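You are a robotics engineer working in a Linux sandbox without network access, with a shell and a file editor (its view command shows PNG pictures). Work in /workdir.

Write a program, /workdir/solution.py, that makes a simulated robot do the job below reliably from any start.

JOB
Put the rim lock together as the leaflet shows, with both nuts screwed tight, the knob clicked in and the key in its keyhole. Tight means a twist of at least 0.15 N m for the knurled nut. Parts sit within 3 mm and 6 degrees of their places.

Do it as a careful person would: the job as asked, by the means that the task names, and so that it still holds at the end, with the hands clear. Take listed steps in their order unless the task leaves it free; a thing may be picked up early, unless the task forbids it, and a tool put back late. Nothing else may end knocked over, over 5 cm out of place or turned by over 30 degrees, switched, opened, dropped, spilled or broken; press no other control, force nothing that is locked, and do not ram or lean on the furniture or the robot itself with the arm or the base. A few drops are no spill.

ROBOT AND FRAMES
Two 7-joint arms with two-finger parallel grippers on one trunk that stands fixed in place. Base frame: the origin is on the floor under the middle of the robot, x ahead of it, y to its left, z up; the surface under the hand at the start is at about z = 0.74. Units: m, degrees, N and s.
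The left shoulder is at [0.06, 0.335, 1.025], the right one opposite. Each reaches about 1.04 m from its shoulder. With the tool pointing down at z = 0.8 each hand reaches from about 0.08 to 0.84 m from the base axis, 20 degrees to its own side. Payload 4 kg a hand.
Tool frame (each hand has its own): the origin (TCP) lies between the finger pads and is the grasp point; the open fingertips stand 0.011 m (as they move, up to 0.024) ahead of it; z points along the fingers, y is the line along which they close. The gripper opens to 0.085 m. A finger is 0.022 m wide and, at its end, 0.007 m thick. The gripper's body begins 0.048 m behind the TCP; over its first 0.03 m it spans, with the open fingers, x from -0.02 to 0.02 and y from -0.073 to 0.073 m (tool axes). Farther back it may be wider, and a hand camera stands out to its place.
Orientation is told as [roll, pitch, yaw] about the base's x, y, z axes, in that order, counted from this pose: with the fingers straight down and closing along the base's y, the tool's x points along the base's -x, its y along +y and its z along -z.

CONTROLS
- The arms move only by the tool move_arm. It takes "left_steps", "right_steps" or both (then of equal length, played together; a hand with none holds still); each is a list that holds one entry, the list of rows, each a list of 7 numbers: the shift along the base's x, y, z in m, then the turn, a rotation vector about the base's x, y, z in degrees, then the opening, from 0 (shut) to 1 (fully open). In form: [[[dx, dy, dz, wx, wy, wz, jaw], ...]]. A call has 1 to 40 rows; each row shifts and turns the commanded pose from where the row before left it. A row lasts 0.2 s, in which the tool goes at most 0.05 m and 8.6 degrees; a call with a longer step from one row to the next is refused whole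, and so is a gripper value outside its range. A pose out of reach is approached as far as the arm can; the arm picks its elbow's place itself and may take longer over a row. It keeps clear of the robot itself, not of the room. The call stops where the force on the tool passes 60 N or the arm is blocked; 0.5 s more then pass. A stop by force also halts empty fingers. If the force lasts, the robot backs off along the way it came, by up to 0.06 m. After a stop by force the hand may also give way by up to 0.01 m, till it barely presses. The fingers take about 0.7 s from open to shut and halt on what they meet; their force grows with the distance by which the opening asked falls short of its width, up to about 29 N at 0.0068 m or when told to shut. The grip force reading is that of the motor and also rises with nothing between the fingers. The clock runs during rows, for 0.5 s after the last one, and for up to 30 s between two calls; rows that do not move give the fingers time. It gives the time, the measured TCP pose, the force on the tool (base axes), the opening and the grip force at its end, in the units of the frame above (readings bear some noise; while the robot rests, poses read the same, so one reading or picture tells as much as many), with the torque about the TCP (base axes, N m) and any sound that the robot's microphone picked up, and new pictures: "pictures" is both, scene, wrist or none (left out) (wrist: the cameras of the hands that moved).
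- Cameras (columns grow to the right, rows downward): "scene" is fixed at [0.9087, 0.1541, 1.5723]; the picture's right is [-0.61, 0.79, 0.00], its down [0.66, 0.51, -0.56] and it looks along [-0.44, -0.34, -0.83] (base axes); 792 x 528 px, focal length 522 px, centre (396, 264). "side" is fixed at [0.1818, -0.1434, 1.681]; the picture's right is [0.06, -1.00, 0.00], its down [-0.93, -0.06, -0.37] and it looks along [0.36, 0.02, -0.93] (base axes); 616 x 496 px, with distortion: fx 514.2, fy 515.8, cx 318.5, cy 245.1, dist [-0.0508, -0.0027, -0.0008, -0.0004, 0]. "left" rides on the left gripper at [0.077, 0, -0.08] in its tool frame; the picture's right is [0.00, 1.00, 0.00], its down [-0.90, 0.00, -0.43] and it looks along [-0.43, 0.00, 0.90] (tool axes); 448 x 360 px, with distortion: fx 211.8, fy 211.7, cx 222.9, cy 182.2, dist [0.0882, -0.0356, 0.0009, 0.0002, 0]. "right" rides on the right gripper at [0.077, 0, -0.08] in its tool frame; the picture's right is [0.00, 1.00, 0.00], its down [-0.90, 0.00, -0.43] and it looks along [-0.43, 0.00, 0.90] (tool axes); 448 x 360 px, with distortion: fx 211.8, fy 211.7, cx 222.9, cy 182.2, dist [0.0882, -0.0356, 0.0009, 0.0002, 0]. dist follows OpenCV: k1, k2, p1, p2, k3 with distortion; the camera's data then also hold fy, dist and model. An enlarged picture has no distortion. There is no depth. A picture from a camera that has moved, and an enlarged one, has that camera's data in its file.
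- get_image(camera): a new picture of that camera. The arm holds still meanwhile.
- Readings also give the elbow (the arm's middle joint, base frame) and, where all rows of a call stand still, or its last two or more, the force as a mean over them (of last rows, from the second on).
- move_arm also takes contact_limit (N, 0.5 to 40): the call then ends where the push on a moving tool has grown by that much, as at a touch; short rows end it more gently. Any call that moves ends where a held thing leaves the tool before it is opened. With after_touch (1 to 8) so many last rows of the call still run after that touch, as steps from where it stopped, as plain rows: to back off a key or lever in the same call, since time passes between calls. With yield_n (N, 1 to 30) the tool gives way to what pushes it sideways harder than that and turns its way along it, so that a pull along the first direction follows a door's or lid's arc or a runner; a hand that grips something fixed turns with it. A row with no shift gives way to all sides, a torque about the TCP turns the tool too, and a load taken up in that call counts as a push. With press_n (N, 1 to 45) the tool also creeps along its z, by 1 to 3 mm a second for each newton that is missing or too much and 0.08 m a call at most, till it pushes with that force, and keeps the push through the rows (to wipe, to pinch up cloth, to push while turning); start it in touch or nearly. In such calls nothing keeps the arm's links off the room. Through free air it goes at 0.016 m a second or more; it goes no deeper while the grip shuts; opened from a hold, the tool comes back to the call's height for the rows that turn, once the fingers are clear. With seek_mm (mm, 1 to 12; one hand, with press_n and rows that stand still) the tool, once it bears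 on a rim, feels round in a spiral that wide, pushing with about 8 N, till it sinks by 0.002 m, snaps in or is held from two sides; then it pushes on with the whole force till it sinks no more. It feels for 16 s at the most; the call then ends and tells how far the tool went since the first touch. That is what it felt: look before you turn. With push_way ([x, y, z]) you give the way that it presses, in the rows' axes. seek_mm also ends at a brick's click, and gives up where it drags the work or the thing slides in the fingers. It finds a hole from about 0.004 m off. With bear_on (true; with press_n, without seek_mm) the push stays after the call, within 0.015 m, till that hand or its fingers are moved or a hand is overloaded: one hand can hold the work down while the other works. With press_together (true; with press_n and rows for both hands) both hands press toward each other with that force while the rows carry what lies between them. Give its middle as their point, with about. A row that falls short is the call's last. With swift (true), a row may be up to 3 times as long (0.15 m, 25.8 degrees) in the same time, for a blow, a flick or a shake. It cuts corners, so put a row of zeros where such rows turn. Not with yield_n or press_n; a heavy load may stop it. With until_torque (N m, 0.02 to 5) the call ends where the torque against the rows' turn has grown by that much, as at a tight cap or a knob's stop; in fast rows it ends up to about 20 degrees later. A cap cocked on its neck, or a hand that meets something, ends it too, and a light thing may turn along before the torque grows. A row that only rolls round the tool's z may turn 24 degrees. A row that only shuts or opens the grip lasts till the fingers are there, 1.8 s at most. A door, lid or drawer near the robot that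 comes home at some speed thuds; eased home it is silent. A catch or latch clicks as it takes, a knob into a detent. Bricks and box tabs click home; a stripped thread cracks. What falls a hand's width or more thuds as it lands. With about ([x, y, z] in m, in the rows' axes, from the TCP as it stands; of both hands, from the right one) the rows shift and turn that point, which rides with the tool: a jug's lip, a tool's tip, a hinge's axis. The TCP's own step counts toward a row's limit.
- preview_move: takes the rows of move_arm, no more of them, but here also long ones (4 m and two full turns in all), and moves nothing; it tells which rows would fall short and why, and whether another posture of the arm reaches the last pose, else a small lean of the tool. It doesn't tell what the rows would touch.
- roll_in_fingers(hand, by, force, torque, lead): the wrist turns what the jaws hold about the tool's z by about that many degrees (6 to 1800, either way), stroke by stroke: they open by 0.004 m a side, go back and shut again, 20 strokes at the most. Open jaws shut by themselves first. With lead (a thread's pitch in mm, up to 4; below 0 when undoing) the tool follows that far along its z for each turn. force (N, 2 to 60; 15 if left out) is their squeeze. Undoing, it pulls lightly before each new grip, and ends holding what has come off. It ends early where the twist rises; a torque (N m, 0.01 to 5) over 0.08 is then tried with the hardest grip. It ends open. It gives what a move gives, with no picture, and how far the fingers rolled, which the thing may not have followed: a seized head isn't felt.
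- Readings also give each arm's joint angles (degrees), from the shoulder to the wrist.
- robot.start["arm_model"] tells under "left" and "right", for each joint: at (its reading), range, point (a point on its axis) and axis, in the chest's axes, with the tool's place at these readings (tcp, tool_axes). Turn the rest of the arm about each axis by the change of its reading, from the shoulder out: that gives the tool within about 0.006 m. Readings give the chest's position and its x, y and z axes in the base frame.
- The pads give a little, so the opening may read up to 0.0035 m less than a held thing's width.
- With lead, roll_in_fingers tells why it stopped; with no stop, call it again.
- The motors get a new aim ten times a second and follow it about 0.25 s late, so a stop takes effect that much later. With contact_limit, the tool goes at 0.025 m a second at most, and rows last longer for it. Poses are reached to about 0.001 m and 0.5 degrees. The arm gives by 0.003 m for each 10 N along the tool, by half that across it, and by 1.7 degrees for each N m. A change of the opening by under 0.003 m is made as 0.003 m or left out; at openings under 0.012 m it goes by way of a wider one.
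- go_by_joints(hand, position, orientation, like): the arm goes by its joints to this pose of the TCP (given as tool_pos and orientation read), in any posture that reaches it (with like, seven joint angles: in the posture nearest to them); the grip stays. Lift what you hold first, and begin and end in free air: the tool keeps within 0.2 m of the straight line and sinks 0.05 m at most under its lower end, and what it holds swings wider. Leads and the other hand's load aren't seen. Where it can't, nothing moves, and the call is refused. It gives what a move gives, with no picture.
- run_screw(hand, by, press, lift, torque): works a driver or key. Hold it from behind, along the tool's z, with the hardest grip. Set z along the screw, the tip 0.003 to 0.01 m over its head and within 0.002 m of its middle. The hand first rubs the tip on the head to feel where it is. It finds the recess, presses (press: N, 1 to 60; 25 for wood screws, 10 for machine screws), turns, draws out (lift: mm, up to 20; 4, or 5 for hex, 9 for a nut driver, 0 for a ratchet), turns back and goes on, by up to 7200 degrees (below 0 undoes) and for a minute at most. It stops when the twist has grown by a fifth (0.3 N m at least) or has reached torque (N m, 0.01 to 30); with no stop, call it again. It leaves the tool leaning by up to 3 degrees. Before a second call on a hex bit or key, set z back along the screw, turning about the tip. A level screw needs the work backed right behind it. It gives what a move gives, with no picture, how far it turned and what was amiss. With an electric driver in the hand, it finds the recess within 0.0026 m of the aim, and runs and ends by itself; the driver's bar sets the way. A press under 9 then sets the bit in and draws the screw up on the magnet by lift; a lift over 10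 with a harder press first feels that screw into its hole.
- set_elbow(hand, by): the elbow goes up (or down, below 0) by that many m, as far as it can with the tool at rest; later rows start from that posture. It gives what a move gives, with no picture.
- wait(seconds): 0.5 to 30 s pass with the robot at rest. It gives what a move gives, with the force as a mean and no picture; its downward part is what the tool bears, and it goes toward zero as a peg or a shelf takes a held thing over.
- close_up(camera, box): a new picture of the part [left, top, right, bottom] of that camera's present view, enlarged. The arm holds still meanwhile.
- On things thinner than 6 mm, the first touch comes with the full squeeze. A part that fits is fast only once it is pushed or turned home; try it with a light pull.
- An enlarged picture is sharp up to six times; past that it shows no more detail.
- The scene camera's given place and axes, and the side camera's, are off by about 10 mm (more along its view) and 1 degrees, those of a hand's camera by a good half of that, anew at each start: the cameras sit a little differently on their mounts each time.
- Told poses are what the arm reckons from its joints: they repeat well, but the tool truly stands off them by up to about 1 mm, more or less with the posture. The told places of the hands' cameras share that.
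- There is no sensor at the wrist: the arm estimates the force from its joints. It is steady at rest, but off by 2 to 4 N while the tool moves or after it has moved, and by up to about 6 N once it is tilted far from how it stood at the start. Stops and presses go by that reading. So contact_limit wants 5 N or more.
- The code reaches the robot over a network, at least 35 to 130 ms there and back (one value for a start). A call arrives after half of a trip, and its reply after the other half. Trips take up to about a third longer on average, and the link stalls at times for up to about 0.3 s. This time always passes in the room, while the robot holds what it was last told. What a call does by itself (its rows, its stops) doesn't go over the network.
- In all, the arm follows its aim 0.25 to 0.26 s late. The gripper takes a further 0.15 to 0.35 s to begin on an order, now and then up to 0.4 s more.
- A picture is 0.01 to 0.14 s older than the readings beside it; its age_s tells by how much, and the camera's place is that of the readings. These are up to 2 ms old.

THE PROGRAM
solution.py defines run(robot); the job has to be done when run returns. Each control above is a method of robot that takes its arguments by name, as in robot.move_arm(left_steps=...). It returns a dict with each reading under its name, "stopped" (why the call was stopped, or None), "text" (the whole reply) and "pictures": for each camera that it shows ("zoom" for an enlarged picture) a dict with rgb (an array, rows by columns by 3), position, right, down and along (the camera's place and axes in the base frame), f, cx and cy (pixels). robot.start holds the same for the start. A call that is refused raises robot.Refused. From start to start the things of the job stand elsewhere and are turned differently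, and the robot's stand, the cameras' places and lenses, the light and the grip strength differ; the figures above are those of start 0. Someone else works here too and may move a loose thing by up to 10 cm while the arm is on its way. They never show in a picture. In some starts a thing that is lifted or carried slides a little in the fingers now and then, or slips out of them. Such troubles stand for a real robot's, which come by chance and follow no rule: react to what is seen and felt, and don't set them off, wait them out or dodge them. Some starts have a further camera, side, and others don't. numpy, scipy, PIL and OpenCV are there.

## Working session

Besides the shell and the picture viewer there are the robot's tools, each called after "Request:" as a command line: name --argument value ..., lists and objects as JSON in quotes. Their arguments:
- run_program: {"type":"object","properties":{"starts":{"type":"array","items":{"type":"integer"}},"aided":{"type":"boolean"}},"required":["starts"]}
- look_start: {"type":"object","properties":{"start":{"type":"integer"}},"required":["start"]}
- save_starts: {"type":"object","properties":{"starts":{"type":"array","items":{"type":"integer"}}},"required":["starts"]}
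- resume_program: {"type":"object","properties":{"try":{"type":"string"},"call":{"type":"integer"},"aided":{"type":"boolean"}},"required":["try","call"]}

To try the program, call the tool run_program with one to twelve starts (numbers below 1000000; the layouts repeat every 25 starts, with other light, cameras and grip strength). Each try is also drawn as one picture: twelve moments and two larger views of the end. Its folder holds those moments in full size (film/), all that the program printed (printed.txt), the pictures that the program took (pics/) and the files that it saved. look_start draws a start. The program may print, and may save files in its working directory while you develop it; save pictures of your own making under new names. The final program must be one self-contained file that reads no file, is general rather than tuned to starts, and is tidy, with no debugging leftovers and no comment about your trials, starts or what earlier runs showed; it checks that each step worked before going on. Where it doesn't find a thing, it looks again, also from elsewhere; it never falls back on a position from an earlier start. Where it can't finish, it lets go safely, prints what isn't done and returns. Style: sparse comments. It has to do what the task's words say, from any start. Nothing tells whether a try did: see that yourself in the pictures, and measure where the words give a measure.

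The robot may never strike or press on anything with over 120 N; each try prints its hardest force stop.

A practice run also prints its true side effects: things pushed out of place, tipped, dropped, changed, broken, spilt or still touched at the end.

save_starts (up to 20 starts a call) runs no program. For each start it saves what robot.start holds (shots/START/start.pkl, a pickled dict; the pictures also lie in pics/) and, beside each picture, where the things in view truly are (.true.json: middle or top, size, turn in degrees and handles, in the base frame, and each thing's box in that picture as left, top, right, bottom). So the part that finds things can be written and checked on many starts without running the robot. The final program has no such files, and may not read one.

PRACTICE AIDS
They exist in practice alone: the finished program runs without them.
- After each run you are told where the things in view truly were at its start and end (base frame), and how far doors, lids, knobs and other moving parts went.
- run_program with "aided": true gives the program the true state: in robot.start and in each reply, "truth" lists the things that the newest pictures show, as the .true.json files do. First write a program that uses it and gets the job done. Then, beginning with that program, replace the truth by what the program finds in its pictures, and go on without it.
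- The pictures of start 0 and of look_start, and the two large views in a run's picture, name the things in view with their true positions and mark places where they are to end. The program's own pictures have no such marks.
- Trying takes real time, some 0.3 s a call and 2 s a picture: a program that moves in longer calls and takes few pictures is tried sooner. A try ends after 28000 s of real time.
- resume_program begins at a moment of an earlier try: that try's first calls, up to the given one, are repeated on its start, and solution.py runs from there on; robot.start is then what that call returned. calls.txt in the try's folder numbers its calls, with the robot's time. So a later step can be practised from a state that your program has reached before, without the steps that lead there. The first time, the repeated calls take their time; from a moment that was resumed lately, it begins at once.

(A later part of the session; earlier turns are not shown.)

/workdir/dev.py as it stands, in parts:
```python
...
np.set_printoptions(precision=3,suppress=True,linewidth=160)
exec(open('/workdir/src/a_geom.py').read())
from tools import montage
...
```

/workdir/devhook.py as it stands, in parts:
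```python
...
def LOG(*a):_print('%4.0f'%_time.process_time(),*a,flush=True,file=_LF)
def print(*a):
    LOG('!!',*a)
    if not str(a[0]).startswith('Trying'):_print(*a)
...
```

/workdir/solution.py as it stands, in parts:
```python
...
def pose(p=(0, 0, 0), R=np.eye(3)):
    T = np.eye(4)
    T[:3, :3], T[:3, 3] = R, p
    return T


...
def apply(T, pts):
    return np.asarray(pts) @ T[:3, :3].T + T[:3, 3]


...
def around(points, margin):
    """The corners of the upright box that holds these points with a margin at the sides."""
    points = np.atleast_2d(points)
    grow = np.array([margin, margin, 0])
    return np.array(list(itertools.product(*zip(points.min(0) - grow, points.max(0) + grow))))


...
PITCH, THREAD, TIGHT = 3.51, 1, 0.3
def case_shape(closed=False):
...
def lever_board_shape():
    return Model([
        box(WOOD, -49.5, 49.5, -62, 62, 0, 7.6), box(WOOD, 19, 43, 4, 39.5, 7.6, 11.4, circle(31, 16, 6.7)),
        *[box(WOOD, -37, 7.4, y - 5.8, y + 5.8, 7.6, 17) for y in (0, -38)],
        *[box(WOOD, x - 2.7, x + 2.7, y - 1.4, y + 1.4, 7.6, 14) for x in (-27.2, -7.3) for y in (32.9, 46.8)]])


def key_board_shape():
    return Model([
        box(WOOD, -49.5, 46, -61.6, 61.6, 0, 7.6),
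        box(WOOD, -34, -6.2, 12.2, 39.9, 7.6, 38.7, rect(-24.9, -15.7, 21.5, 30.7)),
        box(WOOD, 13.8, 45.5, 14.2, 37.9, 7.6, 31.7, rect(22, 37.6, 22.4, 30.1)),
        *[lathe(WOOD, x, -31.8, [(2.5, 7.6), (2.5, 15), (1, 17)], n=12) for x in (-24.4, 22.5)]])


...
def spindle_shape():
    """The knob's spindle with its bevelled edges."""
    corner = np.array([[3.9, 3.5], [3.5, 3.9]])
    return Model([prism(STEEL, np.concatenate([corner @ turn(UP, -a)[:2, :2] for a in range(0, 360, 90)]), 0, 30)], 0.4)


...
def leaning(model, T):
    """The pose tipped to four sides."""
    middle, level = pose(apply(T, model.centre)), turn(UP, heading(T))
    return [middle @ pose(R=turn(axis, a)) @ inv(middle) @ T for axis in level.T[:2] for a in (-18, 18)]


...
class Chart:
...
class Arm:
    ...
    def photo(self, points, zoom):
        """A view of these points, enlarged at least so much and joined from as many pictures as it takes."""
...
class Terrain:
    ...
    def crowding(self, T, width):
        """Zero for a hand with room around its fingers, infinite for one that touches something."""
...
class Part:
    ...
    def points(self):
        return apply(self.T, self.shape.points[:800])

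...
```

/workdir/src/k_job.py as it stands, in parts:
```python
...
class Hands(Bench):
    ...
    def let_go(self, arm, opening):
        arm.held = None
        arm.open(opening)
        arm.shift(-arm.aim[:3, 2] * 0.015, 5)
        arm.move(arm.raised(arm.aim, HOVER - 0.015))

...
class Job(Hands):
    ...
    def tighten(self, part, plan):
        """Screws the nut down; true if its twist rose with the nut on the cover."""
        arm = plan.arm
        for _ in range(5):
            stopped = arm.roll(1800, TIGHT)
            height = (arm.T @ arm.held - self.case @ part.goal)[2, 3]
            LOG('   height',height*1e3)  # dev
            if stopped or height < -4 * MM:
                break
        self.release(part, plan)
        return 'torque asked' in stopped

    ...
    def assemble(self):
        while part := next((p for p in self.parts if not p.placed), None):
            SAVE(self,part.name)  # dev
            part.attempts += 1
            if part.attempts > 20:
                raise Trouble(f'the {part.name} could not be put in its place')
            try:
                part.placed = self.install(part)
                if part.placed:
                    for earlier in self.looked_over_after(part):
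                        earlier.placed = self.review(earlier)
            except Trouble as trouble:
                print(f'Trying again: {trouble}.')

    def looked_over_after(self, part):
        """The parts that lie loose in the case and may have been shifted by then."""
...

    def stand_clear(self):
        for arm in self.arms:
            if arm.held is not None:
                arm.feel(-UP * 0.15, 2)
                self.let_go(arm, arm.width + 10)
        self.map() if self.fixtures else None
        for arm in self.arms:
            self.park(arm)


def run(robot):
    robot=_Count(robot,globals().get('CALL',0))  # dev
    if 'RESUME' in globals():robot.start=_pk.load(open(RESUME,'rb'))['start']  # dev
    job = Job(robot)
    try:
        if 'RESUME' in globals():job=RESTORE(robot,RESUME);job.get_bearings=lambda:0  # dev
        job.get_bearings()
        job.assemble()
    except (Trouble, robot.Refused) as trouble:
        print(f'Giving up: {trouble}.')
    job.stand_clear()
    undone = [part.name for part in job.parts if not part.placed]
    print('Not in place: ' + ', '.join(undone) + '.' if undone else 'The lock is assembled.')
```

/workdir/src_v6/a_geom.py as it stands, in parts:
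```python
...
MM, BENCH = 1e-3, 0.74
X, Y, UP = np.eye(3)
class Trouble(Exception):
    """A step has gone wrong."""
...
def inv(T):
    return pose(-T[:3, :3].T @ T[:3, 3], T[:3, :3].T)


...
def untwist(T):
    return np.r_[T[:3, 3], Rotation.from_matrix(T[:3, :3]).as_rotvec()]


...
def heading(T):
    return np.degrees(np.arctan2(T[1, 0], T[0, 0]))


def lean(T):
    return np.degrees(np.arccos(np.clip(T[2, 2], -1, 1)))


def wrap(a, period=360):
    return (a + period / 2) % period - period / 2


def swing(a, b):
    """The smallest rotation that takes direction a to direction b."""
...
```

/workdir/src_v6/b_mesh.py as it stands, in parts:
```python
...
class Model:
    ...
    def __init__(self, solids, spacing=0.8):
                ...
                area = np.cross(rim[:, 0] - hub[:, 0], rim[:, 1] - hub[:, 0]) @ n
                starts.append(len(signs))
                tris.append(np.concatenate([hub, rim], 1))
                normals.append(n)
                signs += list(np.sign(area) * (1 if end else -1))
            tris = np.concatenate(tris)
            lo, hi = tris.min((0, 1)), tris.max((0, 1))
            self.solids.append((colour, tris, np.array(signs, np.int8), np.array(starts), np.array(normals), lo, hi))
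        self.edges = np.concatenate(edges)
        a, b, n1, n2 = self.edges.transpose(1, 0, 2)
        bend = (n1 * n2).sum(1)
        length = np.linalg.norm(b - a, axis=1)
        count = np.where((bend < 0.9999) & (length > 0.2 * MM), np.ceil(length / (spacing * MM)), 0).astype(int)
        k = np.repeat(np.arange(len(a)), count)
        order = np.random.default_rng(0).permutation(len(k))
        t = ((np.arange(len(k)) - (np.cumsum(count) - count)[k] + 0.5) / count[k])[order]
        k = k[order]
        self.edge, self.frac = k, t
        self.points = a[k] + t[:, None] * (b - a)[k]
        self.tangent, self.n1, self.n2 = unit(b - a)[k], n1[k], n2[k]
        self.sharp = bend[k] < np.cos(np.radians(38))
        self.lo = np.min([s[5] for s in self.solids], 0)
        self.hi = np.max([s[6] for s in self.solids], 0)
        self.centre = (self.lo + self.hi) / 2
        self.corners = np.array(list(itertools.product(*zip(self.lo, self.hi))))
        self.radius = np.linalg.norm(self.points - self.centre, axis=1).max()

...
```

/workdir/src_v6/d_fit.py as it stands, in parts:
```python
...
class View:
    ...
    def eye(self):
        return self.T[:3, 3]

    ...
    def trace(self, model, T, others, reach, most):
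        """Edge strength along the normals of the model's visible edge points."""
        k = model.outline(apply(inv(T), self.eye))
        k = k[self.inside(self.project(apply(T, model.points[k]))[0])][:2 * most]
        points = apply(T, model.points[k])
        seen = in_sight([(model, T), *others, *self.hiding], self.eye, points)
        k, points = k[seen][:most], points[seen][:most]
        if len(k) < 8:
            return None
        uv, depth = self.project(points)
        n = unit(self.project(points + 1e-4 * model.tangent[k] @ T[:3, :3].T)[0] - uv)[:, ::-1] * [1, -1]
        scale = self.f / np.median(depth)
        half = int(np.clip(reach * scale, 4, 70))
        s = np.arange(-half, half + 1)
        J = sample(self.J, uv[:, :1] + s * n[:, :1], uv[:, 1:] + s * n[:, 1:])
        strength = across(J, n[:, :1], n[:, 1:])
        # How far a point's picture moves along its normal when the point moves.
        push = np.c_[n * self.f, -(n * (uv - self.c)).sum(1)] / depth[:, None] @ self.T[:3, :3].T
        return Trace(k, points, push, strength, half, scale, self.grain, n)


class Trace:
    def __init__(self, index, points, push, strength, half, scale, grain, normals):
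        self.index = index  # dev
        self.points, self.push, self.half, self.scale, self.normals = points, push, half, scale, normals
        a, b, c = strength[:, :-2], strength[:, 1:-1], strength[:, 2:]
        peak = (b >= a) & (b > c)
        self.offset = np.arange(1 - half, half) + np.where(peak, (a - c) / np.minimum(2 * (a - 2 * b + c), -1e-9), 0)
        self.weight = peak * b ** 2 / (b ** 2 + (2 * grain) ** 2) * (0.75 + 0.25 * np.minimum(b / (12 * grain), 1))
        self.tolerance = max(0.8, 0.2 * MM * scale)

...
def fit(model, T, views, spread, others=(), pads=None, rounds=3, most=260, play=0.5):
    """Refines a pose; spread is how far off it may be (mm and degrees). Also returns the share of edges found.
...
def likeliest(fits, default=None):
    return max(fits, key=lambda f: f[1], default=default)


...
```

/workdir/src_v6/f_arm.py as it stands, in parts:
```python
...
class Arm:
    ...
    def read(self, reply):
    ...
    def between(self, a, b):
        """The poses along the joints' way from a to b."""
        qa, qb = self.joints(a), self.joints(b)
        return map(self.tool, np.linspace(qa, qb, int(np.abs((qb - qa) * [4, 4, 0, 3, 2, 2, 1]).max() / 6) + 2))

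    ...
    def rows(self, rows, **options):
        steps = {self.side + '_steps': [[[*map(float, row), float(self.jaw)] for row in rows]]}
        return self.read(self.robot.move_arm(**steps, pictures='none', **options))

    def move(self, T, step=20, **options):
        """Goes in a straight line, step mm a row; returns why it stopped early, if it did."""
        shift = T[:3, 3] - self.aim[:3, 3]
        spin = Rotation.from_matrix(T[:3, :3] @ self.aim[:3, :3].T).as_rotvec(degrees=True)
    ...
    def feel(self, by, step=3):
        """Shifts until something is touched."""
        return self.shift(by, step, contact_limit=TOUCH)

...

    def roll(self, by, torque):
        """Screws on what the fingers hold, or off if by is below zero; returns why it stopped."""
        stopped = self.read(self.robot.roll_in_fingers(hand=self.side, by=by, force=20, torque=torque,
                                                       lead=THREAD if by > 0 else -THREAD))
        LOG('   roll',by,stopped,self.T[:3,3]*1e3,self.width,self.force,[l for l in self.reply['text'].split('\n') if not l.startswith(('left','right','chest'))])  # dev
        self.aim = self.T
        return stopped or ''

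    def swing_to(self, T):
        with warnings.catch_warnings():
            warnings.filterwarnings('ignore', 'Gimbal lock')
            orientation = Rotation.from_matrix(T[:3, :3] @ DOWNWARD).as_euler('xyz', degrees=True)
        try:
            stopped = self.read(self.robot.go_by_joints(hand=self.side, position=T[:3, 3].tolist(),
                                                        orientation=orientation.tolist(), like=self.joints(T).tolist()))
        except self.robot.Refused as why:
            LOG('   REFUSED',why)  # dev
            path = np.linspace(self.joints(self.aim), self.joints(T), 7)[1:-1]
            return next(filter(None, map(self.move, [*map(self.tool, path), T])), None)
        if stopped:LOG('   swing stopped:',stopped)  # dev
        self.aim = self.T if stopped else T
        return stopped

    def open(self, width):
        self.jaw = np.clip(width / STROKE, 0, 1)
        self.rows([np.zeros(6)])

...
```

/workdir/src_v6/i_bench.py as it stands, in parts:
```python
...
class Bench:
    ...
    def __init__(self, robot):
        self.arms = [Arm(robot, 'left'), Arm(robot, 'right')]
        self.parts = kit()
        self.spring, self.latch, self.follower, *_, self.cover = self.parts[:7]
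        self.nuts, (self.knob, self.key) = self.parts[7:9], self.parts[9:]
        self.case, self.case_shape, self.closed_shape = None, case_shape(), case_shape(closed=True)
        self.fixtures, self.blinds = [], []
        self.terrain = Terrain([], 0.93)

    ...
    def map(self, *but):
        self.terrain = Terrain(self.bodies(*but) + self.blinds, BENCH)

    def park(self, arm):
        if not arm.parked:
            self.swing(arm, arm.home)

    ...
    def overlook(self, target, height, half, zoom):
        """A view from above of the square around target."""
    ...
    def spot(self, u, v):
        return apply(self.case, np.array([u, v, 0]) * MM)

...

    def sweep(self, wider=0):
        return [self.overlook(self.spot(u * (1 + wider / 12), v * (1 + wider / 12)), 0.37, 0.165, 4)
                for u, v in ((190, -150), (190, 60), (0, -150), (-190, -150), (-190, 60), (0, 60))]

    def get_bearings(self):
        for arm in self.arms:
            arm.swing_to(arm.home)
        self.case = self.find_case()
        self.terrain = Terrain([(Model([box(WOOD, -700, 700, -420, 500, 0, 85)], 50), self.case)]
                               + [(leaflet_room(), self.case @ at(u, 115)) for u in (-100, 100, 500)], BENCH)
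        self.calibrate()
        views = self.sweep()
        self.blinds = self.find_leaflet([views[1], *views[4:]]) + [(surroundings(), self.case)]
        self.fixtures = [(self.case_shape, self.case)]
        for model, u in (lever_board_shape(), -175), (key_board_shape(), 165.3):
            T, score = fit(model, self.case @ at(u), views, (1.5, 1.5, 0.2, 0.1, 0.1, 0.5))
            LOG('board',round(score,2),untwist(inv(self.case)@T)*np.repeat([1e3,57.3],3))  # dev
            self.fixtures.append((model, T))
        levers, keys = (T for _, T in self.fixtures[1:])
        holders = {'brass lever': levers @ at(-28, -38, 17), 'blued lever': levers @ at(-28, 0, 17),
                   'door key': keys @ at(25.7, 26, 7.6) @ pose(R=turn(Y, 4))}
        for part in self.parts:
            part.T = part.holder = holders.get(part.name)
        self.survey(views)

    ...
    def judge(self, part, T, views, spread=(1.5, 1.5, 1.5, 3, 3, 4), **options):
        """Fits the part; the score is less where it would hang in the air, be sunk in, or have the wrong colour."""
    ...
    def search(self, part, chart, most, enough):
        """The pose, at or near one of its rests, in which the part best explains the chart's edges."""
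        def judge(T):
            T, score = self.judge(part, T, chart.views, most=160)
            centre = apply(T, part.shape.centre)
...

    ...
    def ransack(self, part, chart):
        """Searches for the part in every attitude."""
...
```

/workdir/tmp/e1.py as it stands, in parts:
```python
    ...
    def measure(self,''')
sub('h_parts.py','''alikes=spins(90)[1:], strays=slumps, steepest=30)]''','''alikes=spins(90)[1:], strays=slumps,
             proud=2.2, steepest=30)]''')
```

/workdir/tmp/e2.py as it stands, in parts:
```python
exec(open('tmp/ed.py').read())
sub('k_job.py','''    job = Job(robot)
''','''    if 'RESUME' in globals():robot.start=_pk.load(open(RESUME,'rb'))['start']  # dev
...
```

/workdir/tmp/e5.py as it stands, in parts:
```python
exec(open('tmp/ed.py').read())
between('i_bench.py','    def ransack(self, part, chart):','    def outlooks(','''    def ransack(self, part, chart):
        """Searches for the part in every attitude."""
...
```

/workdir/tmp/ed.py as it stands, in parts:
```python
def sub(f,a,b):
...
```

```bash
cd /workdir && cat > tmp/e3.py <<'E'
exec(open('tmp/ed.py').read())
sub('a_geom.py','''def lean(T):
    return np.degrees(np.arccos(np.clip(T[2, 2], -1, 1)))


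def wrap(a, period=360):
    return (a + period / 2) % period - period / 2


''','')
sub('b_mesh.py','''        self.edges = np.concatenate(edges)
        a, b, n1, n2 = self.edges.transpose(1, 0, 2)
''','''        a, b, n1, n2 = np.concatenate(edges).transpose(1, 0, 2)
''')
sub('b_mesh.py','''        self.edge, self.frac = k, t
''','')
sub('d_fit.py','return Trace(k, points,','return Trace(points,')
sub('d_fit.py','''    def __init__(self, index, points, push, strength, half, scale, grain, normals):
        self.index = index  # dev
''','''    """The edges that a picture shows on either side of a model's edge points."""

    def __init__(self, points, push, strength, half, scale, grain, normals):
''')
sub('f_arm.py','''        except self.robot.Refused as why:
            LOG('   REFUSED',why)  # dev
''','''        except self.robot.Refused:
            LOG('   REFUSED')  # dev
''')
between('f_arm.py','    def roll(self','''        LOG('   roll''','''    def screw(self):
        """Screws on what the fingers hold, by five turns at most; returns why it stopped."""
        stopped = self.read(self.robot.roll_in_fingers(hand=self.side, by=1800, force=20, torque=TIGHT, lead=THREAD))
''')
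sub('f_arm.py',"LOG('   roll',by,stopped","LOG('   roll',stopped")
sub('k_job.py','arm.roll(1800, TIGHT)','arm.screw()')
sub('f_arm.py','''        return self.read(self.robot.move_arm(**steps, pictures='none', **options))
''','''        try:
            return self.read(self.robot.move_arm(**steps, pictures='none', **options))
        except self.robot.Refused as refusal:
            raise Trouble(f'a move was refused ({refusal})') from refusal
''')
sub('i_bench.py',"self.spring, self.latch, self.follower, *_, self.cover = self.parts[:7]","self.spring, _, self.follower, *_, self.cover = self.parts[:7]")
between('i_bench.py','        self.fixtures = [(self.case_shape, self.case)]','        levers, keys','''        self.fixtures = [(self.case_shape, self.case), self.find_board(lever_board_shape(), -1, views),
                         self.find_board(key_board_shape(), 1, views)]
''')
sub('i_bench.py','''    def sweep(self''','''    def find_board(self, model, side, views):
        """One of the two holders that flank the case."""
        region = np.array([self.spot(side * 110, -110), self.spot(side * 260, 110)])
        for v in 0, -70, 70, 0:
            matches = Chart(views, region, 1.5 * MM).matches(
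                model, np.eye(3), [BENCH], 3, heading(self.case) + np.arange(-6, 7, 2), 220)
            T, score = likeliest(fit(model, T, views, (2, 2, 0.2, 0.1, 0.1, 1.5)) for _, T in matches)
            LOG('board',round(score,2),untwist(inv(self.case)@T)*np.repeat([1e3,57.3],3))  # dev
            if score > 0.33:
                return model, T
            views = [self.overlook(self.spot(side * 175, v), 0.33, 0.14, 3)]
        raise Trouble('a holder beside the case was not found')

    def sweep(self''')
between('k_job.py','    def stand_clear','def run(','''    def empty_hands(self):
        for arm in self.arms:
            if arm.held is not None:
                arm.feel(-UP * 0.15, 2)
                self.let_go(arm, arm.width + 10)

    def stand_clear(self):
        self.empty_hands()
        if self.fixtures:
            self.map()
        for arm in self.arms:
            self.park(arm)


''')
sub('k_job.py','''                print(f'Trying again: {trouble}.')
''','''                print(f'Trying again: {trouble}.')
                self.empty_hands()
''')
E
cat tmp/ed.py; python3 tmp/e3.py && cat >> devhook.py <<'E'
def lean(T):return np.degrees(np.arccos(np.clip(T[2, 2], -1, 1)))
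E
echo 'def lean(T):return np.degrees(np.arccos(np.clip(T[2, 2], -1, 1)))' >> dev.py; ./final; awk 'length>120{print NR": "$0}' solution.py
```

```text
def sub(f,a,b):
    f='/workdir/src/'+f;s=open(f).read(); assert s.count(a)==1,(f,s.count(a),a); open(f,'w').write(s.replace(a,b))
def between(f,a,b,new):
    f='/workdir/src/'+f;s=open(f).read(); assert s.count(a)==1,(f,s.count(a),a); i=s.index(a); j=s.index(b,i) if b else len(s); open(f,'w').write(s[:i]+new+s[j:])
2145 solution.py
solution.py:1060: 121
solution.py:1283: 121
solution.py:1336: 123
solution.py:1602: 122
solution.py:1646: 121
solution.py:1662: 124
solution.py:1770: 122
solution.py:1779: 122
solution.py:1924: 121
solution.py:1999: 121
undefined set()
1060:                  ((0, 0, 2), 14, None, (2.2,), 1), ((0, 0, -6.9), 14, None, (6,), 1.5), ((0, 0, 6.4), 12.9, UP, (8,), 2)]
1283:                 T, score = self.ransack(part, chart) if propped and part is wanted else self.search(part, chart, 4, 0.48)
1336:         return likeliest(fits + [judge(L) for T, _ in fits for L in leaning(part.shape, T) + [T @ A for A in part.alikes]])
1602:         costs += [max(terrain.crowding(pose(step + UP * MM) @ T, 0) for step in np.linspace(0, stroke, 4)) for T in poses]
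1646:         """The moves that take the part to a place from which it goes easily to its goal; the key goes straight there."""
1662:         """A move to a free place by any hold, however the part comes to lie; if it can be, so that it is easily righted."""
1770:                 side = other.photo(around([*apply(T, part.shape.corners), *apply(case, self.case_shape.corners)], 0), 3.5)
1779:         seen, _ = fit(spindle_shape(), T, views, (0.3, 0.3, 0.3, 0.3, 0.3, 6), [(self.knob.shape, T)], rounds=4, most=400)
1924:         part.T, score = likeliest(fit(part.shape, T, views, (1.2, 1.2, 0.6 * len(views), 1.5, 1.5, 2), others, play=0.15)
1999:         room = np.concatenate([apply(self.case @ pose(X * x) @ part.goal, part.shape.points) for x in (0, part.lead_in)])
```

```bash
cd /workdir && cat > tmp/e4.py <<'E'
exec(open('tmp/ed.py').read())
sub('h_parts.py','''                 ((0, 0, 2), 14, None, (2.2,), 1), ((0, 0, -6.9), 14, None, (6,), 1.5), ((0, 0, 6.4), 12.9, UP, (8,), 2)]
''','''                 ((0, 0, 2), 14, None, (2.2,), 1), ((0, 0, -6.9), 14, None, (6,), 1.5),
                 ((0, 0, 6.4), 12.9, UP, (8,), 2)]
''')
sub('i_bench.py','''                T, score = self.ransack(part, chart) if propped and part is wanted else self.search(part, chart, 4, 0.48)
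''','''                anyhow = propped and part is wanted
                T, score = self.ransack(part, chart) if anyhow else self.search(part, chart, 4, 0.48)
''')
sub('i_bench.py','''        return likeliest(fits + [judge(L) for T, _ in fits for L in leaning(part.shape, T) + [T @ A for A in part.alikes]])
''','''        rivals = [L for T, _ in fits for L in leaning(part.shape, T) + [T @ A for A in part.alikes]]
        return likeliest([*fits, *map(judge, rivals)])
''')
sub('j_plan.py','''        costs += [max(terrain.crowding(pose(step + UP * MM) @ T, 0) for step in np.linspace(0, stroke, 4)) for T in poses]
''','''        steps = [pose(step + UP * MM) for step in np.linspace(0, stroke, 4)]
        costs += [max(terrain.crowding(step @ T, 0) for step in steps) for T in poses]
''')
sub('k_job.py','"""The moves that take the part to a place from which it goes easily to its goal; the key goes straight there."""','"""The moves that take the part to a place from which it goes easily to its goal; the key goes all the way."""')
sub('k_job.py','"""A move to a free place by any hold, however the part comes to lie; if it can be, so that it is easily righted."""','"""A move to a free place by any hold; if it can be, so that the part is easily righted from there."""')
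sub('k_job.py','''                side = other.photo(around([*apply(T, part.shape.corners), *apply(case, self.case_shape.corners)], 0), 3.5)
''','''                corners = [*apply(T, part.shape.corners), *apply(case, self.case_shape.corners)]
                side = other.photo(around(corners, 0), 3.5)
''')
sub('k_job.py','''        seen, _ = fit(spindle_shape(), T, views, (0.3, 0.3, 0.3, 0.3, 0.3, 6), [(self.knob.shape, T)], rounds=4, most=400)
''','''        spread = 0.3, 0.3, 0.3, 0.3, 0.3, 6
        seen, _ = fit(spindle_shape(), T, views, spread, [(self.knob.shape, T)], rounds=4, most=400)
''')
sub('k_job.py','''        part.T, score = likeliest(fit(part.shape, T, views, (1.2, 1.2, 0.6 * len(views), 1.5, 1.5, 2), others, play=0.15)
                                  for T in guesses)
''','''        spread = 1.2, 1.2, 0.6 * len(views), 1.5, 1.5, 2
        part.T, score = likeliest(fit(part.shape, T, views, spread, others, play=0.15) for T in guesses)
''')
sub('k_job.py','''        room = np.concatenate([apply(self.case @ pose(X * x) @ part.goal, part.shape.points) for x in (0, part.lead_in)])
''','''        places = [self.case @ pose(X * x) @ part.goal for x in (0, part.lead_in)]
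        room = np.concatenate([apply(T, part.shape.points) for T in places])
''')
sub('k_job.py','''            except Trouble as trouble:
                print(f'Trying again''','''            except (Trouble, ValueError) as trouble:
                print(f'Trying again''')
sub('k_job.py','except (Trouble, robot.Refused) as trouble','except (Trouble, ValueError, robot.Refused) as trouble')
E
python3 tmp/e4.py && ./final && grep -n -E "#" solution.py && tail -60 solution.py
```

```text
2152 solution.py
undefined set()
21:# Rigid motions, as 4 x 4 matrices.
78:# Shapes, in mm. A solid is a stack of rings; a model is a list of solids.
217:# The kit. In the case's frame x points to the bolts' openings, y to the latch's side, and z = 0 on the bench.
384:# Pictures, and fitting models to the edges in them.
465:        # How far a point's picture moves along its normal when the point moves.
596:# Finding things: outlines as seen from above are slid over the edges of several views.
714:# The arms.
897:# Keeping the hands off things.
953:# The parts, and the ways to take hold of them.
1020:                        # A slanted finger holds the part near its lower corner.
1100:# Looking at the bench.
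1421:# Choosing an arm and a grip.
1475:    # The camera has to see past the part to its underside.
1614:# Moving parts.
1616:# How far a held part may be off: if held firmly, if it has slid a little, and if it has slid far.
1908:# The job.
            return False
        plan = plans[-1]
        if part is self.knob:
            for arm in self.arms:
                arm.heard = ''
        if started and part in self.nuts:
            self.grasp(part, plan)
        else:
            self.transfer(part, plans, final=True)
        if part in self.nuts:
            tight = self.tighten(part, plan)
            return self.confirm(part, plan.arm) and tight
        self.release(part, plan)
        if part is self.knob:
            arm = self.click(part)
            return self.confirm(part, arm) and self.snapped()
        return self.confirm(part, plan.arm)

    def assemble(self):
        while part := next((p for p in self.parts if not p.placed), None):
            part.attempts += 1
            if part.attempts > 20:
                raise Trouble(f'the {part.name} could not be put in its place')
            try:
                part.placed = self.install(part)
                if part.placed:
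                    for earlier in self.looked_over_after(part):
                        earlier.placed = self.review(earlier)
            except (Trouble, ValueError) as trouble:
                print(f'Trying again: {trouble}.')
                self.empty_hands()

    def looked_over_after(self, part):
        """The parts that lie loose in the case and may have been shifted by then."""
        return {'latch bolt': [self.spring], 'blued lever': self.parts[:3]}.get(part.name, [])

    def empty_hands(self):
        for arm in self.arms:
            if arm.held is not None:
                arm.feel(-UP * 0.15, 2)
                self.let_go(arm, arm.width + 10)

    def stand_clear(self):
        self.empty_hands()
        if self.fixtures:
            self.map()
        for arm in self.arms:
            self.park(arm)


def run(robot):
    job = Job(robot)
    try:
        job.get_bearings()
        job.assemble()
    except (Trouble, ValueError, robot.Refused) as trouble:
        print(f'Giving up: {trouble}.')
    job.stand_clear()
    undone = [part.name for part in job.parts if not part.placed]
    print('Not in place: ' + ', '.join(undone) + '.' if undone else 'The lock is assembled.')
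```

```bash
cd /workdir && cp -r src src_v7 && ./build devhook.py
```

```text
2270 solution.py
```

Request:
run_program --starts '[75,76,78,80,82,84,85,86]' --aided true

```text
start 75: the program ran to its end; ended at 1253 s after 658 calls; force stops 0; side effects: none; picture: runs/031_start75/film.png
truly, at the start (base frame, m): latch bolt middle [0.448, -0.353, 0.747], turned 67.0 degrees; latch spring middle [0.717, -0.185, 0.745], turned 94.0 degrees; follower middle [0.512, -0.215, 0.75], turned -131.0 degrees; dead bolt middle [0.42, -0.192, 0.747], turned -15.0 degrees; brass lever middle [0.57, 0.05, 0.759], turned -90.0 degrees; blued lever middle [0.608, 0.05, 0.759], turned -90.0 degrees; lock cover middle [0.429, 0.002, 0.747], turned -94.0 degrees; door key middle [0.633, -0.334, 0.784], turned -90.0 degrees; knurled nut middle [0.492, -0.121, 0.746], turned -84.0 degrees; knurled nut middle [0.731, -0.324, 0.746], turned 116.0 degrees; door knob middle [0.745, 0.006, 0.755], turned -20.0 degrees; door board middle [0.562, 0.22, 0.781], turned -90.0 degrees; oak peg middle [0.47, 0.183, 0.767], turned -90.0 degrees; door board middle [0.602, 0.22, 0.781], turned -90.0 degrees; oak peg middle [0.47, 0.221, 0.767], turned -90.0 degrees; door board middle [0.642, 0.22, 0.781], turned -90.0 degrees
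truly, at the end (base frame, m): latch bolt middle [0.633, -0.164, 0.762], turned -90.0 degrees; latch spring middle [0.633, -0.085, 0.76], turned 90.0 degrees; follower middle [0.614, -0.116, 0.762], turned -91.0 degrees; dead bolt middle [0.583, -0.173, 0.762], turned -90.0 degrees; brass lever middle [0.584, -0.153, 0.762], turned -90.0 degrees; blued lever middle [0.584, -0.153, 0.766], turned -90.0 degrees; lock cover middle [0.607, -0.141, 0.783], turned -90.0 degrees; door key middle [0.606, -0.156, 0.788], turned -91.0 degrees; knurled nut middle [0.609, -0.198, 0.784], turned -122.0 degrees; knurled nut middle [0.573, -0.082, 0.784], turned 118.0 degrees; door knob middle [0.609, -0.116, 0.796], turned 88.0 degrees; door stile middle [0.427, 0.54, 0.76], turned -90.0 degrees; door stile middle [0.487, 0.54, 0.76], turned -90.0 degrees; oak peg middle [0.47, 0.803, 0.767], turned -90.0 degrees; oak peg middle [0.47, 0.259, 0.767], turned -90.0 degrees
The lock is assembled.

start 76: the program ran to its end; ended at 1357 s after 739 calls; force stops 0; side effects: none; picture: runs/031_start76/film.png
truly, at the start (base frame, m): latch bolt middle [0.534, -0.148, 0.747], turned 55.0 degrees; latch spring middle [0.789, 0.268, 0.745], turned -91.0 degrees; follower middle [0.53, 0.164, 0.75], turned 10.0 degrees; dead bolt middle [0.468, 0.259, 0.747], turned 84.0 degrees; brass lever middle [0.619, 0.201, 0.759], turned -90.0 degrees; blued lever middle [0.657, 0.201, 0.759], turned -90.0 degrees; lock cover middle [0.509, 0.029, 0.747], turned -115.0 degrees; door key middle [0.683, -0.183, 0.784], turned -90.0 degrees; knurled nut middle [0.773, 0.063, 0.746], turned 105.0 degrees; knurled nut middle [0.799, -0.017, 0.746], turned -24.0 degrees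; door knob middle [0.642, -0.089, 0.755], turned 129.0 degrees; oak peg middle [0.52, 0.333, 0.767], turned -90.0 degrees; oak peg middle [0.52, 0.371, 0.767], turned -90.0 degrees; door board middle [0.612, 0.37, 0.781], turned -90.0 degrees; oak peg middle [0.52, 0.409, 0.767], turned -90.0 degrees; door board middle [0.652, 0.37, 0.781], turned -90.0 degrees
truly, at the end (base frame, m): latch bolt middle [0.682, -0.014, 0.762], turned -90.0 degrees; latch spring middle [0.684, 0.066, 0.76], turned 90.0 degrees; follower middle [0.664, 0.035, 0.762], turned -90.0 degrees; dead bolt middle [0.633, -0.022, 0.762], turned -90.0 degrees; brass lever middle [0.633, -0.003, 0.762], turned -90.0 degrees; blued lever middle [0.634, -0.004, 0.766], turned -90.0 degrees; lock cover middle [0.657, 0.01, 0.783], turned -90.0 degrees; door key middle [0.656, -0.006, 0.788], turned -89.0 degrees; knurled nut middle [0.623, 0.068, 0.784], turned 62.0 degrees; knurled nut middle [0.659, -0.048, 0.784], turned -86.0 degrees; door knob middle [0.659, 0.034, 0.796], turned 180.0 degrees; door stile middle [0.477, 0.69, 0.76], turned -90.0 degrees; oak peg middle [0.52, 0.409, 0.767], turned -90.0 degrees; oak peg middle [0.52, 0.371, 0.767], turned -90.0 degrees; door stile middle [0.537, 0.69, 0.76], turned -90.0 degrees; oak peg middle [0.52, 0.333, 0.767], turned -90.0 degrees
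The lock is assembled.

start 78: the program ran to its end; ended at 1306 s after 711 calls; force stops 0; side effects: none; picture: runs/031_start78/film.png
truly, at the start (base frame, m): latch bolt middle [0.521, 0.022, 0.747], turned 84.0 degrees; latch spring middle [0.729, 0.237, 0.745], turned 0.0 degrees; follower middle [0.742, 0.038, 0.75], turned 133.0 degrees; dead bolt middle [0.514, -0.215, 0.747], turned 170.0 degrees; brass lever middle [0.569, 0.201, 0.759], turned -90.0 degrees; blued lever middle [0.607, 0.201, 0.759], turned -90.0 degrees; lock cover middle [0.438, 0.206, 0.747], turned 42.0 degrees; door key middle [0.633, -0.183, 0.784], turned -90.0 degrees; knurled nut middle [0.429, -0.095, 0.746], turned -41.0 degrees; knurled nut middle [0.66, -0.107, 0.754], turned 17.0 degrees; door knob middle [0.738, 0.173, 0.755], turned 54.0 degrees; door board middle [0.562, 0.37, 0.781], turned -90.0 degrees; door board middle [0.602, 0.37, 0.781], turned -90.0 degrees; oak peg middle [0.47, 0.371, 0.767], turned -90.0 degrees; oak peg middle [0.47, 0.333, 0.767], turned -90.0 degrees; oak peg middle [0.47, 0.409, 0.767], turned -90.0 degrees
truly, at the end (base frame, m): latch bolt middle [0.632, -0.014, 0.762], turned -90.0 degrees; latch spring middle [0.633, 0.065, 0.76], turned -90.0 degrees; follower middle [0.614, 0.034, 0.762], turned -91.0 degrees; dead bolt middle [0.583, -0.023, 0.762], turned -90.0 degrees; brass lever middle [0.584, -0.003, 0.762], turned -90.0 degrees; blued lever middle [0.583, -0.003, 0.766], turned -90.0 degrees; lock cover middle [0.607, 0.01, 0.783], turned -90.0 degrees; door key middle [0.606, -0.006, 0.788], turned -91.0 degrees; knurled nut middle [0.573, 0.068, 0.784], turned -69.0 degrees; knurled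 nut middle [0.609, -0.048, 0.784], turned -8.0 degrees; door knob middle [0.609, 0.034, 0.796], turned -91.0 degrees; door stile middle [0.427, 0.69, 0.76], turned -90.0 degrees; oak peg middle [0.47, 0.409, 0.767], turned -90.0 degrees; door stile middle [0.487, 0.69, 0.76], turned -90.0 degrees; oak peg middle [0.47, 0.371, 0.767], turned -90.0 degrees; setting plate middle [0.544, -0.65, 0.761], turned -90.0 degrees
The lock is assembled.

start 80: the program ran to its end; ended at 2015 s after 1064 calls; force stops 0; side effects: none; picture: runs/031_start80/film.png
truly, at the start (base frame, m): latch bolt middle [0.376, -0.252, 0.747], turned 138.0 degrees; latch spring middle [0.521, -0.111, 0.753], turned -129.0 degrees; follower middle [0.641, 0.072, 0.748], turned -88.0 degrees; dead bolt middle [0.378, -0.105, 0.747], turned -81.0 degrees; brass lever middle [0.52, 0.2, 0.759], turned -90.0 degrees; blued lever middle [0.558, 0.2, 0.759], turned -90.0 degrees; lock cover middle [0.404, 0.22, 0.747], turned -141.0 degrees; door key middle [0.583, -0.184, 0.784], turned -90.0 degrees; knurled nut middle [0.456, -0.097, 0.746], turned -50.0 degrees; knurled nut middle [0.612, 0.143, 0.754], turned -49.0 degrees; door knob middle [0.5, 0.031, 0.787], turned -100.0 degrees; door board middle [0.512, 0.37, 0.781], turned -90.0 degrees; oak peg middle [0.42, 0.333, 0.767], turned -90.0 degrees; door board middle [0.552, 0.37, 0.781], turned -90.0 degrees; oak peg middle [0.42, 0.371, 0.767], turned -90.0 degrees; door board middle [0.592, 0.37, 0.781], turned -90.0 degrees
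truly, at the end (base frame, m): latch bolt middle [0.582, -0.015, 0.762], turned -90.0 degrees; latch spring middle [0.584, 0.064, 0.76], turned 90.0 degrees; follower middle [0.564, 0.034, 0.762], turned -89.0 degrees; dead bolt middle [0.533, -0.023, 0.762], turned -90.0 degrees; brass lever middle [0.534, -0.003, 0.762], turned -90.0 degrees; blued lever middle [0.533, -0.003, 0.766], turned -90.0 degrees; lock cover middle [0.557, 0.01, 0.783], turned -90.0 degrees; door key middle [0.555, -0.006, 0.788], turned -90.0 degrees; knurled nut middle [0.559, -0.048, 0.784], turned 109.0 degrees; knurled nut middle [0.523, 0.068, 0.784], turned -87.0 degrees; door knob middle [0.559, 0.034, 0.796], turned 1.0 degrees; door stile middle [0.377, 0.69, 0.76], turned -90.0 degrees; oak peg middle [0.42, 0.409, 0.767], turned -90.0 degrees; door stile middle [0.437, 0.69, 0.76], turned -90.0 degrees; oak peg middle [0.42, 0.371, 0.767], turned -90.0 degrees; setting plate middle [0.494, -0.65, 0.761], turned -90.0 degrees
The lock is assembled.

start 82: the program ran to its end; ended at 1343 s after 716 calls; force stops 0; side effects: none; picture: runs/031_start82/film.png
truly, at the start (base frame, m): latch bolt middle [0.526, -0.001, 0.747], turned 118.0 degrees; latch spring middle [0.577, 0.12, 0.745], turned -30.0 degrees; follower middle [0.763, 0.03, 0.75], turned 18.0 degrees; dead bolt middle [0.515, -0.122, 0.747], turned 73.0 degrees; brass lever middle [0.619, 0.201, 0.759], turned -90.0 degrees; blued lever middle [0.657, 0.201, 0.759], turned -90.0 degrees; lock cover middle [0.501, 0.214, 0.747], turned -3.0 degrees; door key middle [0.683, -0.183, 0.784], turned -90.0 degrees; knurled nut middle [0.605, -0.077, 0.746], turned -174.0 degrees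; knurled nut middle [0.434, -0.199, 0.746], turned -9.0 degrees; door knob middle [0.756, -0.067, 0.755], turned 18.0 degrees; oak peg middle [0.52, 0.333, 0.767], turned -90.0 degrees; oak peg middle [0.52, 0.371, 0.767], turned -90.0 degrees; oak peg middle [0.52, 0.409, 0.767], turned -90.0 degrees; door board middle [0.612, 0.37, 0.781], turned -90.0 degrees; door board middle [0.652, 0.37, 0.781], turned -90.0 degrees
truly, at the end (base frame, m): latch bolt middle [0.682, -0.014, 0.762], turned -90.0 degrees; latch spring middle [0.684, 0.065, 0.76], turned -90.0 degrees; follower middle [0.664, 0.034, 0.762], turned -89.0 degrees; dead bolt middle [0.633, -0.023, 0.762], turned -90.0 degrees; brass lever middle [0.634, -0.003, 0.762], turned -90.0 degrees; blued lever middle [0.633, -0.003, 0.766], turned -90.0 degrees; lock cover middle [0.657, 0.01, 0.783], turned -90.0 degrees; door key middle [0.657, -0.006, 0.788], turned -90.0 degrees; knurled nut middle [0.659, -0.048, 0.784], turned 174.0 degrees; knurled nut middle [0.623, 0.068, 0.784], turned -7.0 degrees; door knob middle [0.659, 0.034, 0.796], turned -89.0 degrees; door stile middle [0.477, 0.69, 0.76], turned -90.0 degrees; oak peg middle [0.52, 0.409, 0.767], turned -90.0 degrees; oak peg middle [0.52, 0.371, 0.767], turned -90.0 degrees; door stile middle [0.537, 0.69, 0.76], turned -90.0 degrees; oak peg middle [0.52, 0.333, 0.767], turned -90.0 degrees
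The lock is assembled.

start 84: the program ran to its end; ended at 1566 s after 812 calls; force stops 0; side effects: none; picture: runs/031_start84/film.png
truly, at the start (base frame, m): latch bolt middle [0.516, -0.273, 0.747], turned 47.0 degrees; latch spring middle [0.559, 0.173, 0.745], turned 129.0 degrees; follower middle [0.627, 0.162, 0.75], turned -116.0 degrees; dead bolt middle [0.48, -0.136, 0.747], turned -112.0 degrees; brass lever middle [0.62, 0.1, 0.759], turned -90.0 degrees; blued lever middle [0.658, 0.1, 0.759], turned -90.0 degrees; lock cover middle [0.504, 0.066, 0.747], turned -165.0 degrees; door key middle [0.683, -0.284, 0.784], turned -90.0 degrees; knurled nut middle [0.724, -0.165, 0.749], turned -150.0 degrees; knurled nut middle [0.773, -0.228, 0.746], turned -109.0 degrees; door knob middle [0.575, -0.094, 0.755], turned 64.0 degrees; oak peg middle [0.52, 0.233, 0.767], turned -90.0 degrees; oak peg middle [0.52, 0.271, 0.767], turned -90.0 degrees; oak peg middle [0.52, 0.309, 0.767], turned -90.0 degrees; door board middle [0.612, 0.27, 0.781], turned -90.0 degrees; door board middle [0.652, 0.27, 0.781], turned -90.0 degrees
truly, at the end (base frame, m): latch bolt middle [0.681, -0.114, 0.762], turned -90.0 degrees; latch spring middle [0.683, -0.035, 0.76], turned 90.0 degrees; follower middle [0.664, -0.066, 0.762], turned -90.0 degrees; dead bolt middle [0.633, -0.123, 0.762], turned -90.0 degrees; brass lever middle [0.633, -0.104, 0.762], turned -90.0 degrees; blued lever middle [0.634, -0.103, 0.766], turned -90.0 degrees; lock cover middle [0.657, -0.09, 0.783], turned -90.0 degrees; door key middle [0.656, -0.106, 0.788], turned -91.0 degrees; knurled nut middle [0.659, -0.148, 0.784], turned 109.0 degrees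; knurled nut middle [0.623, -0.032, 0.784], turned -119.0 degrees; door knob middle [0.659, -0.066, 0.796], turned 180.0 degrees; door stile middle [0.477, 0.59, 0.76], turned -90.0 degrees; door stile middle [0.537, 0.59, 0.76], turned -90.0 degrees; oak peg middle [0.52, 0.309, 0.767], turned -90.0 degrees
The lock is assembled.

start 85: the program ran to its end; ended at 1600 s after 884 calls; force stops 0; side effects: none; picture: runs/031_start85/film.png
truly, at the start (base frame, m): latch bolt middle [0.753, -0.069, 0.747], turned 20.0 degrees; latch spring middle [0.751, 0.237, 0.745], turned 19.0 degrees; follower middle [0.788, 0.032, 0.75], turned 52.0 degrees; dead bolt middle [0.475, -0.089, 0.747], turned 156.0 degrees; brass lever middle [0.62, 0.2, 0.759], turned -90.0 degrees; blued lever middle [0.658, 0.2, 0.759], turned -90.0 degrees; lock cover middle [0.473, 0.158, 0.747], turned -92.0 degrees; door key middle [0.683, -0.184, 0.784], turned -90.0 degrees; knurled nut middle [0.517, -0.17, 0.746], turned -116.0 degrees; knurled nut middle [0.438, -0.001, 0.746], turned -7.0 degrees; door knob middle [0.713, 0.103, 0.755], turned 130.0 degrees; oak peg middle [0.52, 0.333, 0.767], turned -90.0 degrees; oak peg middle [0.52, 0.371, 0.767], turned -90.0 degrees; oak peg middle [0.52, 0.409, 0.767], turned -90.0 degrees; door board middle [0.612, 0.37, 0.781], turned -90.0 degrees; door board middle [0.652, 0.37, 0.781], turned -90.0 degrees
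truly, at the end (base frame, m): latch bolt middle [0.682, -0.014, 0.762], turned -90.0 degrees; latch spring middle [0.684, 0.065, 0.76], turned -90.0 degrees; follower middle [0.664, 0.034, 0.762], turned -90.0 degrees; dead bolt middle [0.633, -0.023, 0.762], turned -90.0 degrees; brass lever middle [0.634, -0.003, 0.762], turned -90.0 degrees; blued lever middle [0.634, -0.004, 0.766], turned -91.0 degrees; lock cover middle [0.657, 0.01, 0.783], turned -90.0 degrees; door key middle [0.656, -0.006, 0.788], turned -90.0 degrees; knurled nut middle [0.623, 0.068, 0.784], turned -124.0 degrees; knurled nut middle [0.659, -0.048, 0.784], turned -54.0 degrees; door knob middle [0.659, 0.034, 0.796], turned 180.0 degrees; door stile middle [0.477, 0.69, 0.76], turned -90.0 degrees; oak peg middle [0.52, 0.409, 0.767], turned -90.0 degrees; oak peg middle [0.52, 0.371, 0.767], turned -90.0 degrees; door stile middle [0.537, 0.69, 0.76], turned -90.0 degrees; oak peg middle [0.52, 0.333, 0.767], turned -90.0 degrees
The lock is assembled.

start 86: the program ran to its end; ended at 1254 s after 706 calls; force stops 0; side effects: none; picture: runs/031_start86/film.png
truly, at the start (base frame, m): latch bolt middle [0.405, -0.315, 0.747], turned -61.0 degrees; latch spring middle [0.607, -0.237, 0.745], turned 175.0 degrees; follower middle [0.317, -0.205, 0.75], turned 140.0 degrees; dead bolt middle [0.417, -0.193, 0.747], turned 154.0 degrees; brass lever middle [0.52, 0.05, 0.759], turned -90.0 degrees; blued lever middle [0.558, 0.05, 0.759], turned -90.0 degrees; lock cover middle [0.388, 0.018, 0.747], turned -93.0 degrees; door key middle [0.583, -0.334, 0.784], turned -90.0 degrees; knurled nut middle [0.398, -0.114, 0.746], turned 87.0 degrees;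 knurled nut middle [0.655, -0.223, 0.746], turned 73.0 degrees; door knob middle [0.656, -0.077, 0.755], turned -82.0 degrees; oak peg middle [0.42, 0.183, 0.767], turned -90.0 degrees; door board middle [0.512, 0.22, 0.781], turned -90.0 degrees; oak peg middle [0.42, 0.221, 0.767], turned -90.0 degrees; door board middle [0.552, 0.22, 0.781], turned -90.0 degrees; oak peg middle [0.42, 0.259, 0.767], turned -90.0 degrees
truly, at the end (base frame, m): latch bolt middle [0.582, -0.164, 0.762], turned -91.0 degrees; latch spring middle [0.584, -0.084, 0.76], turned -90.0 degrees; follower middle [0.564, -0.116, 0.762], turned -91.0 degrees; dead bolt middle [0.533, -0.173, 0.762], turned -90.0 degrees; brass lever middle [0.534, -0.154, 0.762], turned -90.0 degrees; blued lever middle [0.533, -0.154, 0.766], turned -90.0 degrees; lock cover middle [0.557, -0.14, 0.783], turned -90.0 degrees; door key middle [0.557, -0.156, 0.788], turned -89.0 degrees; knurled nut middle [0.523, -0.082, 0.784], turned 45.0 degrees; knurled nut middle [0.559, -0.198, 0.784], turned 38.0 degrees; door knob middle [0.559, -0.116, 0.796], turned 179.0 degrees; door stile middle [0.377, 0.54, 0.76], turned -90.0 degrees; door stile middle [0.437, 0.54, 0.76], turned -90.0 degrees; oak peg middle [0.42, 0.259, 0.767], turned -90.0 degrees
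The lock is assembled.
```

```bash
cd /workdir && ./final && wc -l solution.py && head -60 solution.py && ls && ls -d */ | head -30
```

```text
2152 solution.py
undefined set()
2152 solution.py
"""Assembles the rim lock: finds each part by fitting its edges to hand-camera pictures, then places it."""
import collections
import functools
import itertools
import warnings

import cv2
import numpy as np
from scipy import ndimage
from scipy.optimize import least_squares
from scipy.spatial.transform import Rotation

MM, BENCH = 1e-3, 0.74
X, Y, UP = np.eye(3)


class Trouble(Exception):
    """A step has gone wrong."""


# Rigid motions, as 4 x 4 matrices.

def pose(p=(0, 0, 0), R=np.eye(3)):
    T = np.eye(4)
    T[:3, :3], T[:3, 3] = R, p
    return T


def turn(axis, degrees):
    return Rotation.from_rotvec(unit(np.array(axis, float)) * degrees, degrees=True).as_matrix()


def at(x=0, y=0, z=0, yaw=0):
    return pose(np.array([x, y, z]) * MM, turn(UP, yaw))


def inv(T):
    return pose(-T[:3, :3].T @ T[:3, 3], T[:3, :3].T)


def apply(T, pts):
    return np.asarray(pts) @ T[:3, :3].T + T[:3, 3]


def unit(v):
    return v / (np.linalg.norm(v, axis=-1, keepdims=True) + 1e-12)


def twist(x):
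    return pose(x[:3], Rotation.from_rotvec(x[3:]).as_matrix())


def untwist(T):
    return np.r_[T[:3, 3], Rotation.from_matrix(T[:3, :3]).as_rotvec()]


def angle(R):
    return np.degrees(Rotation.from_matrix(R[:3, :3]).magnitude())


__pycache__
base0.py
build
data
dev.py
devhook.py
final
kin0.py
kin1.py
pics
py
runs
shots
show.py
solution.py
src
src_v1
src_v2
src_v3
src_v4
src_v5
src_v6
src_v7
start0
tmp
tools.py
truths.py
__pycache__/
data/
pics/
runs/
shots/
src/
src_v1/
src_v2/
src_v3/
src_v4/
src_v5/
src_v6/
src_v7/
start0/
tmp/
```

```bash
cd /workdir && ls runs | tail -12 && for d in runs/031*; do echo == $d; cat $d/printed.txt | head -20; done; grep -n "dev\|truth\|DROPS" solution.py | head
```

```text
028_start57
028_start58
029_start54
030_start54
031_start75
031_start76
031_start78
031_start80
031_start82
031_start84
031_start85
031_start86
== runs/031_start75
The lock is assembled.
== runs/031_start76
The lock is assembled.
== runs/031_start78
The lock is assembled.
== runs/031_start80
The lock is assembled.
== runs/031_start82
The lock is assembled.
== runs/031_start84
The lock is assembled.
== runs/031_start85
The lock is assembled.
== runs/031_start86
The lock is assembled.
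```

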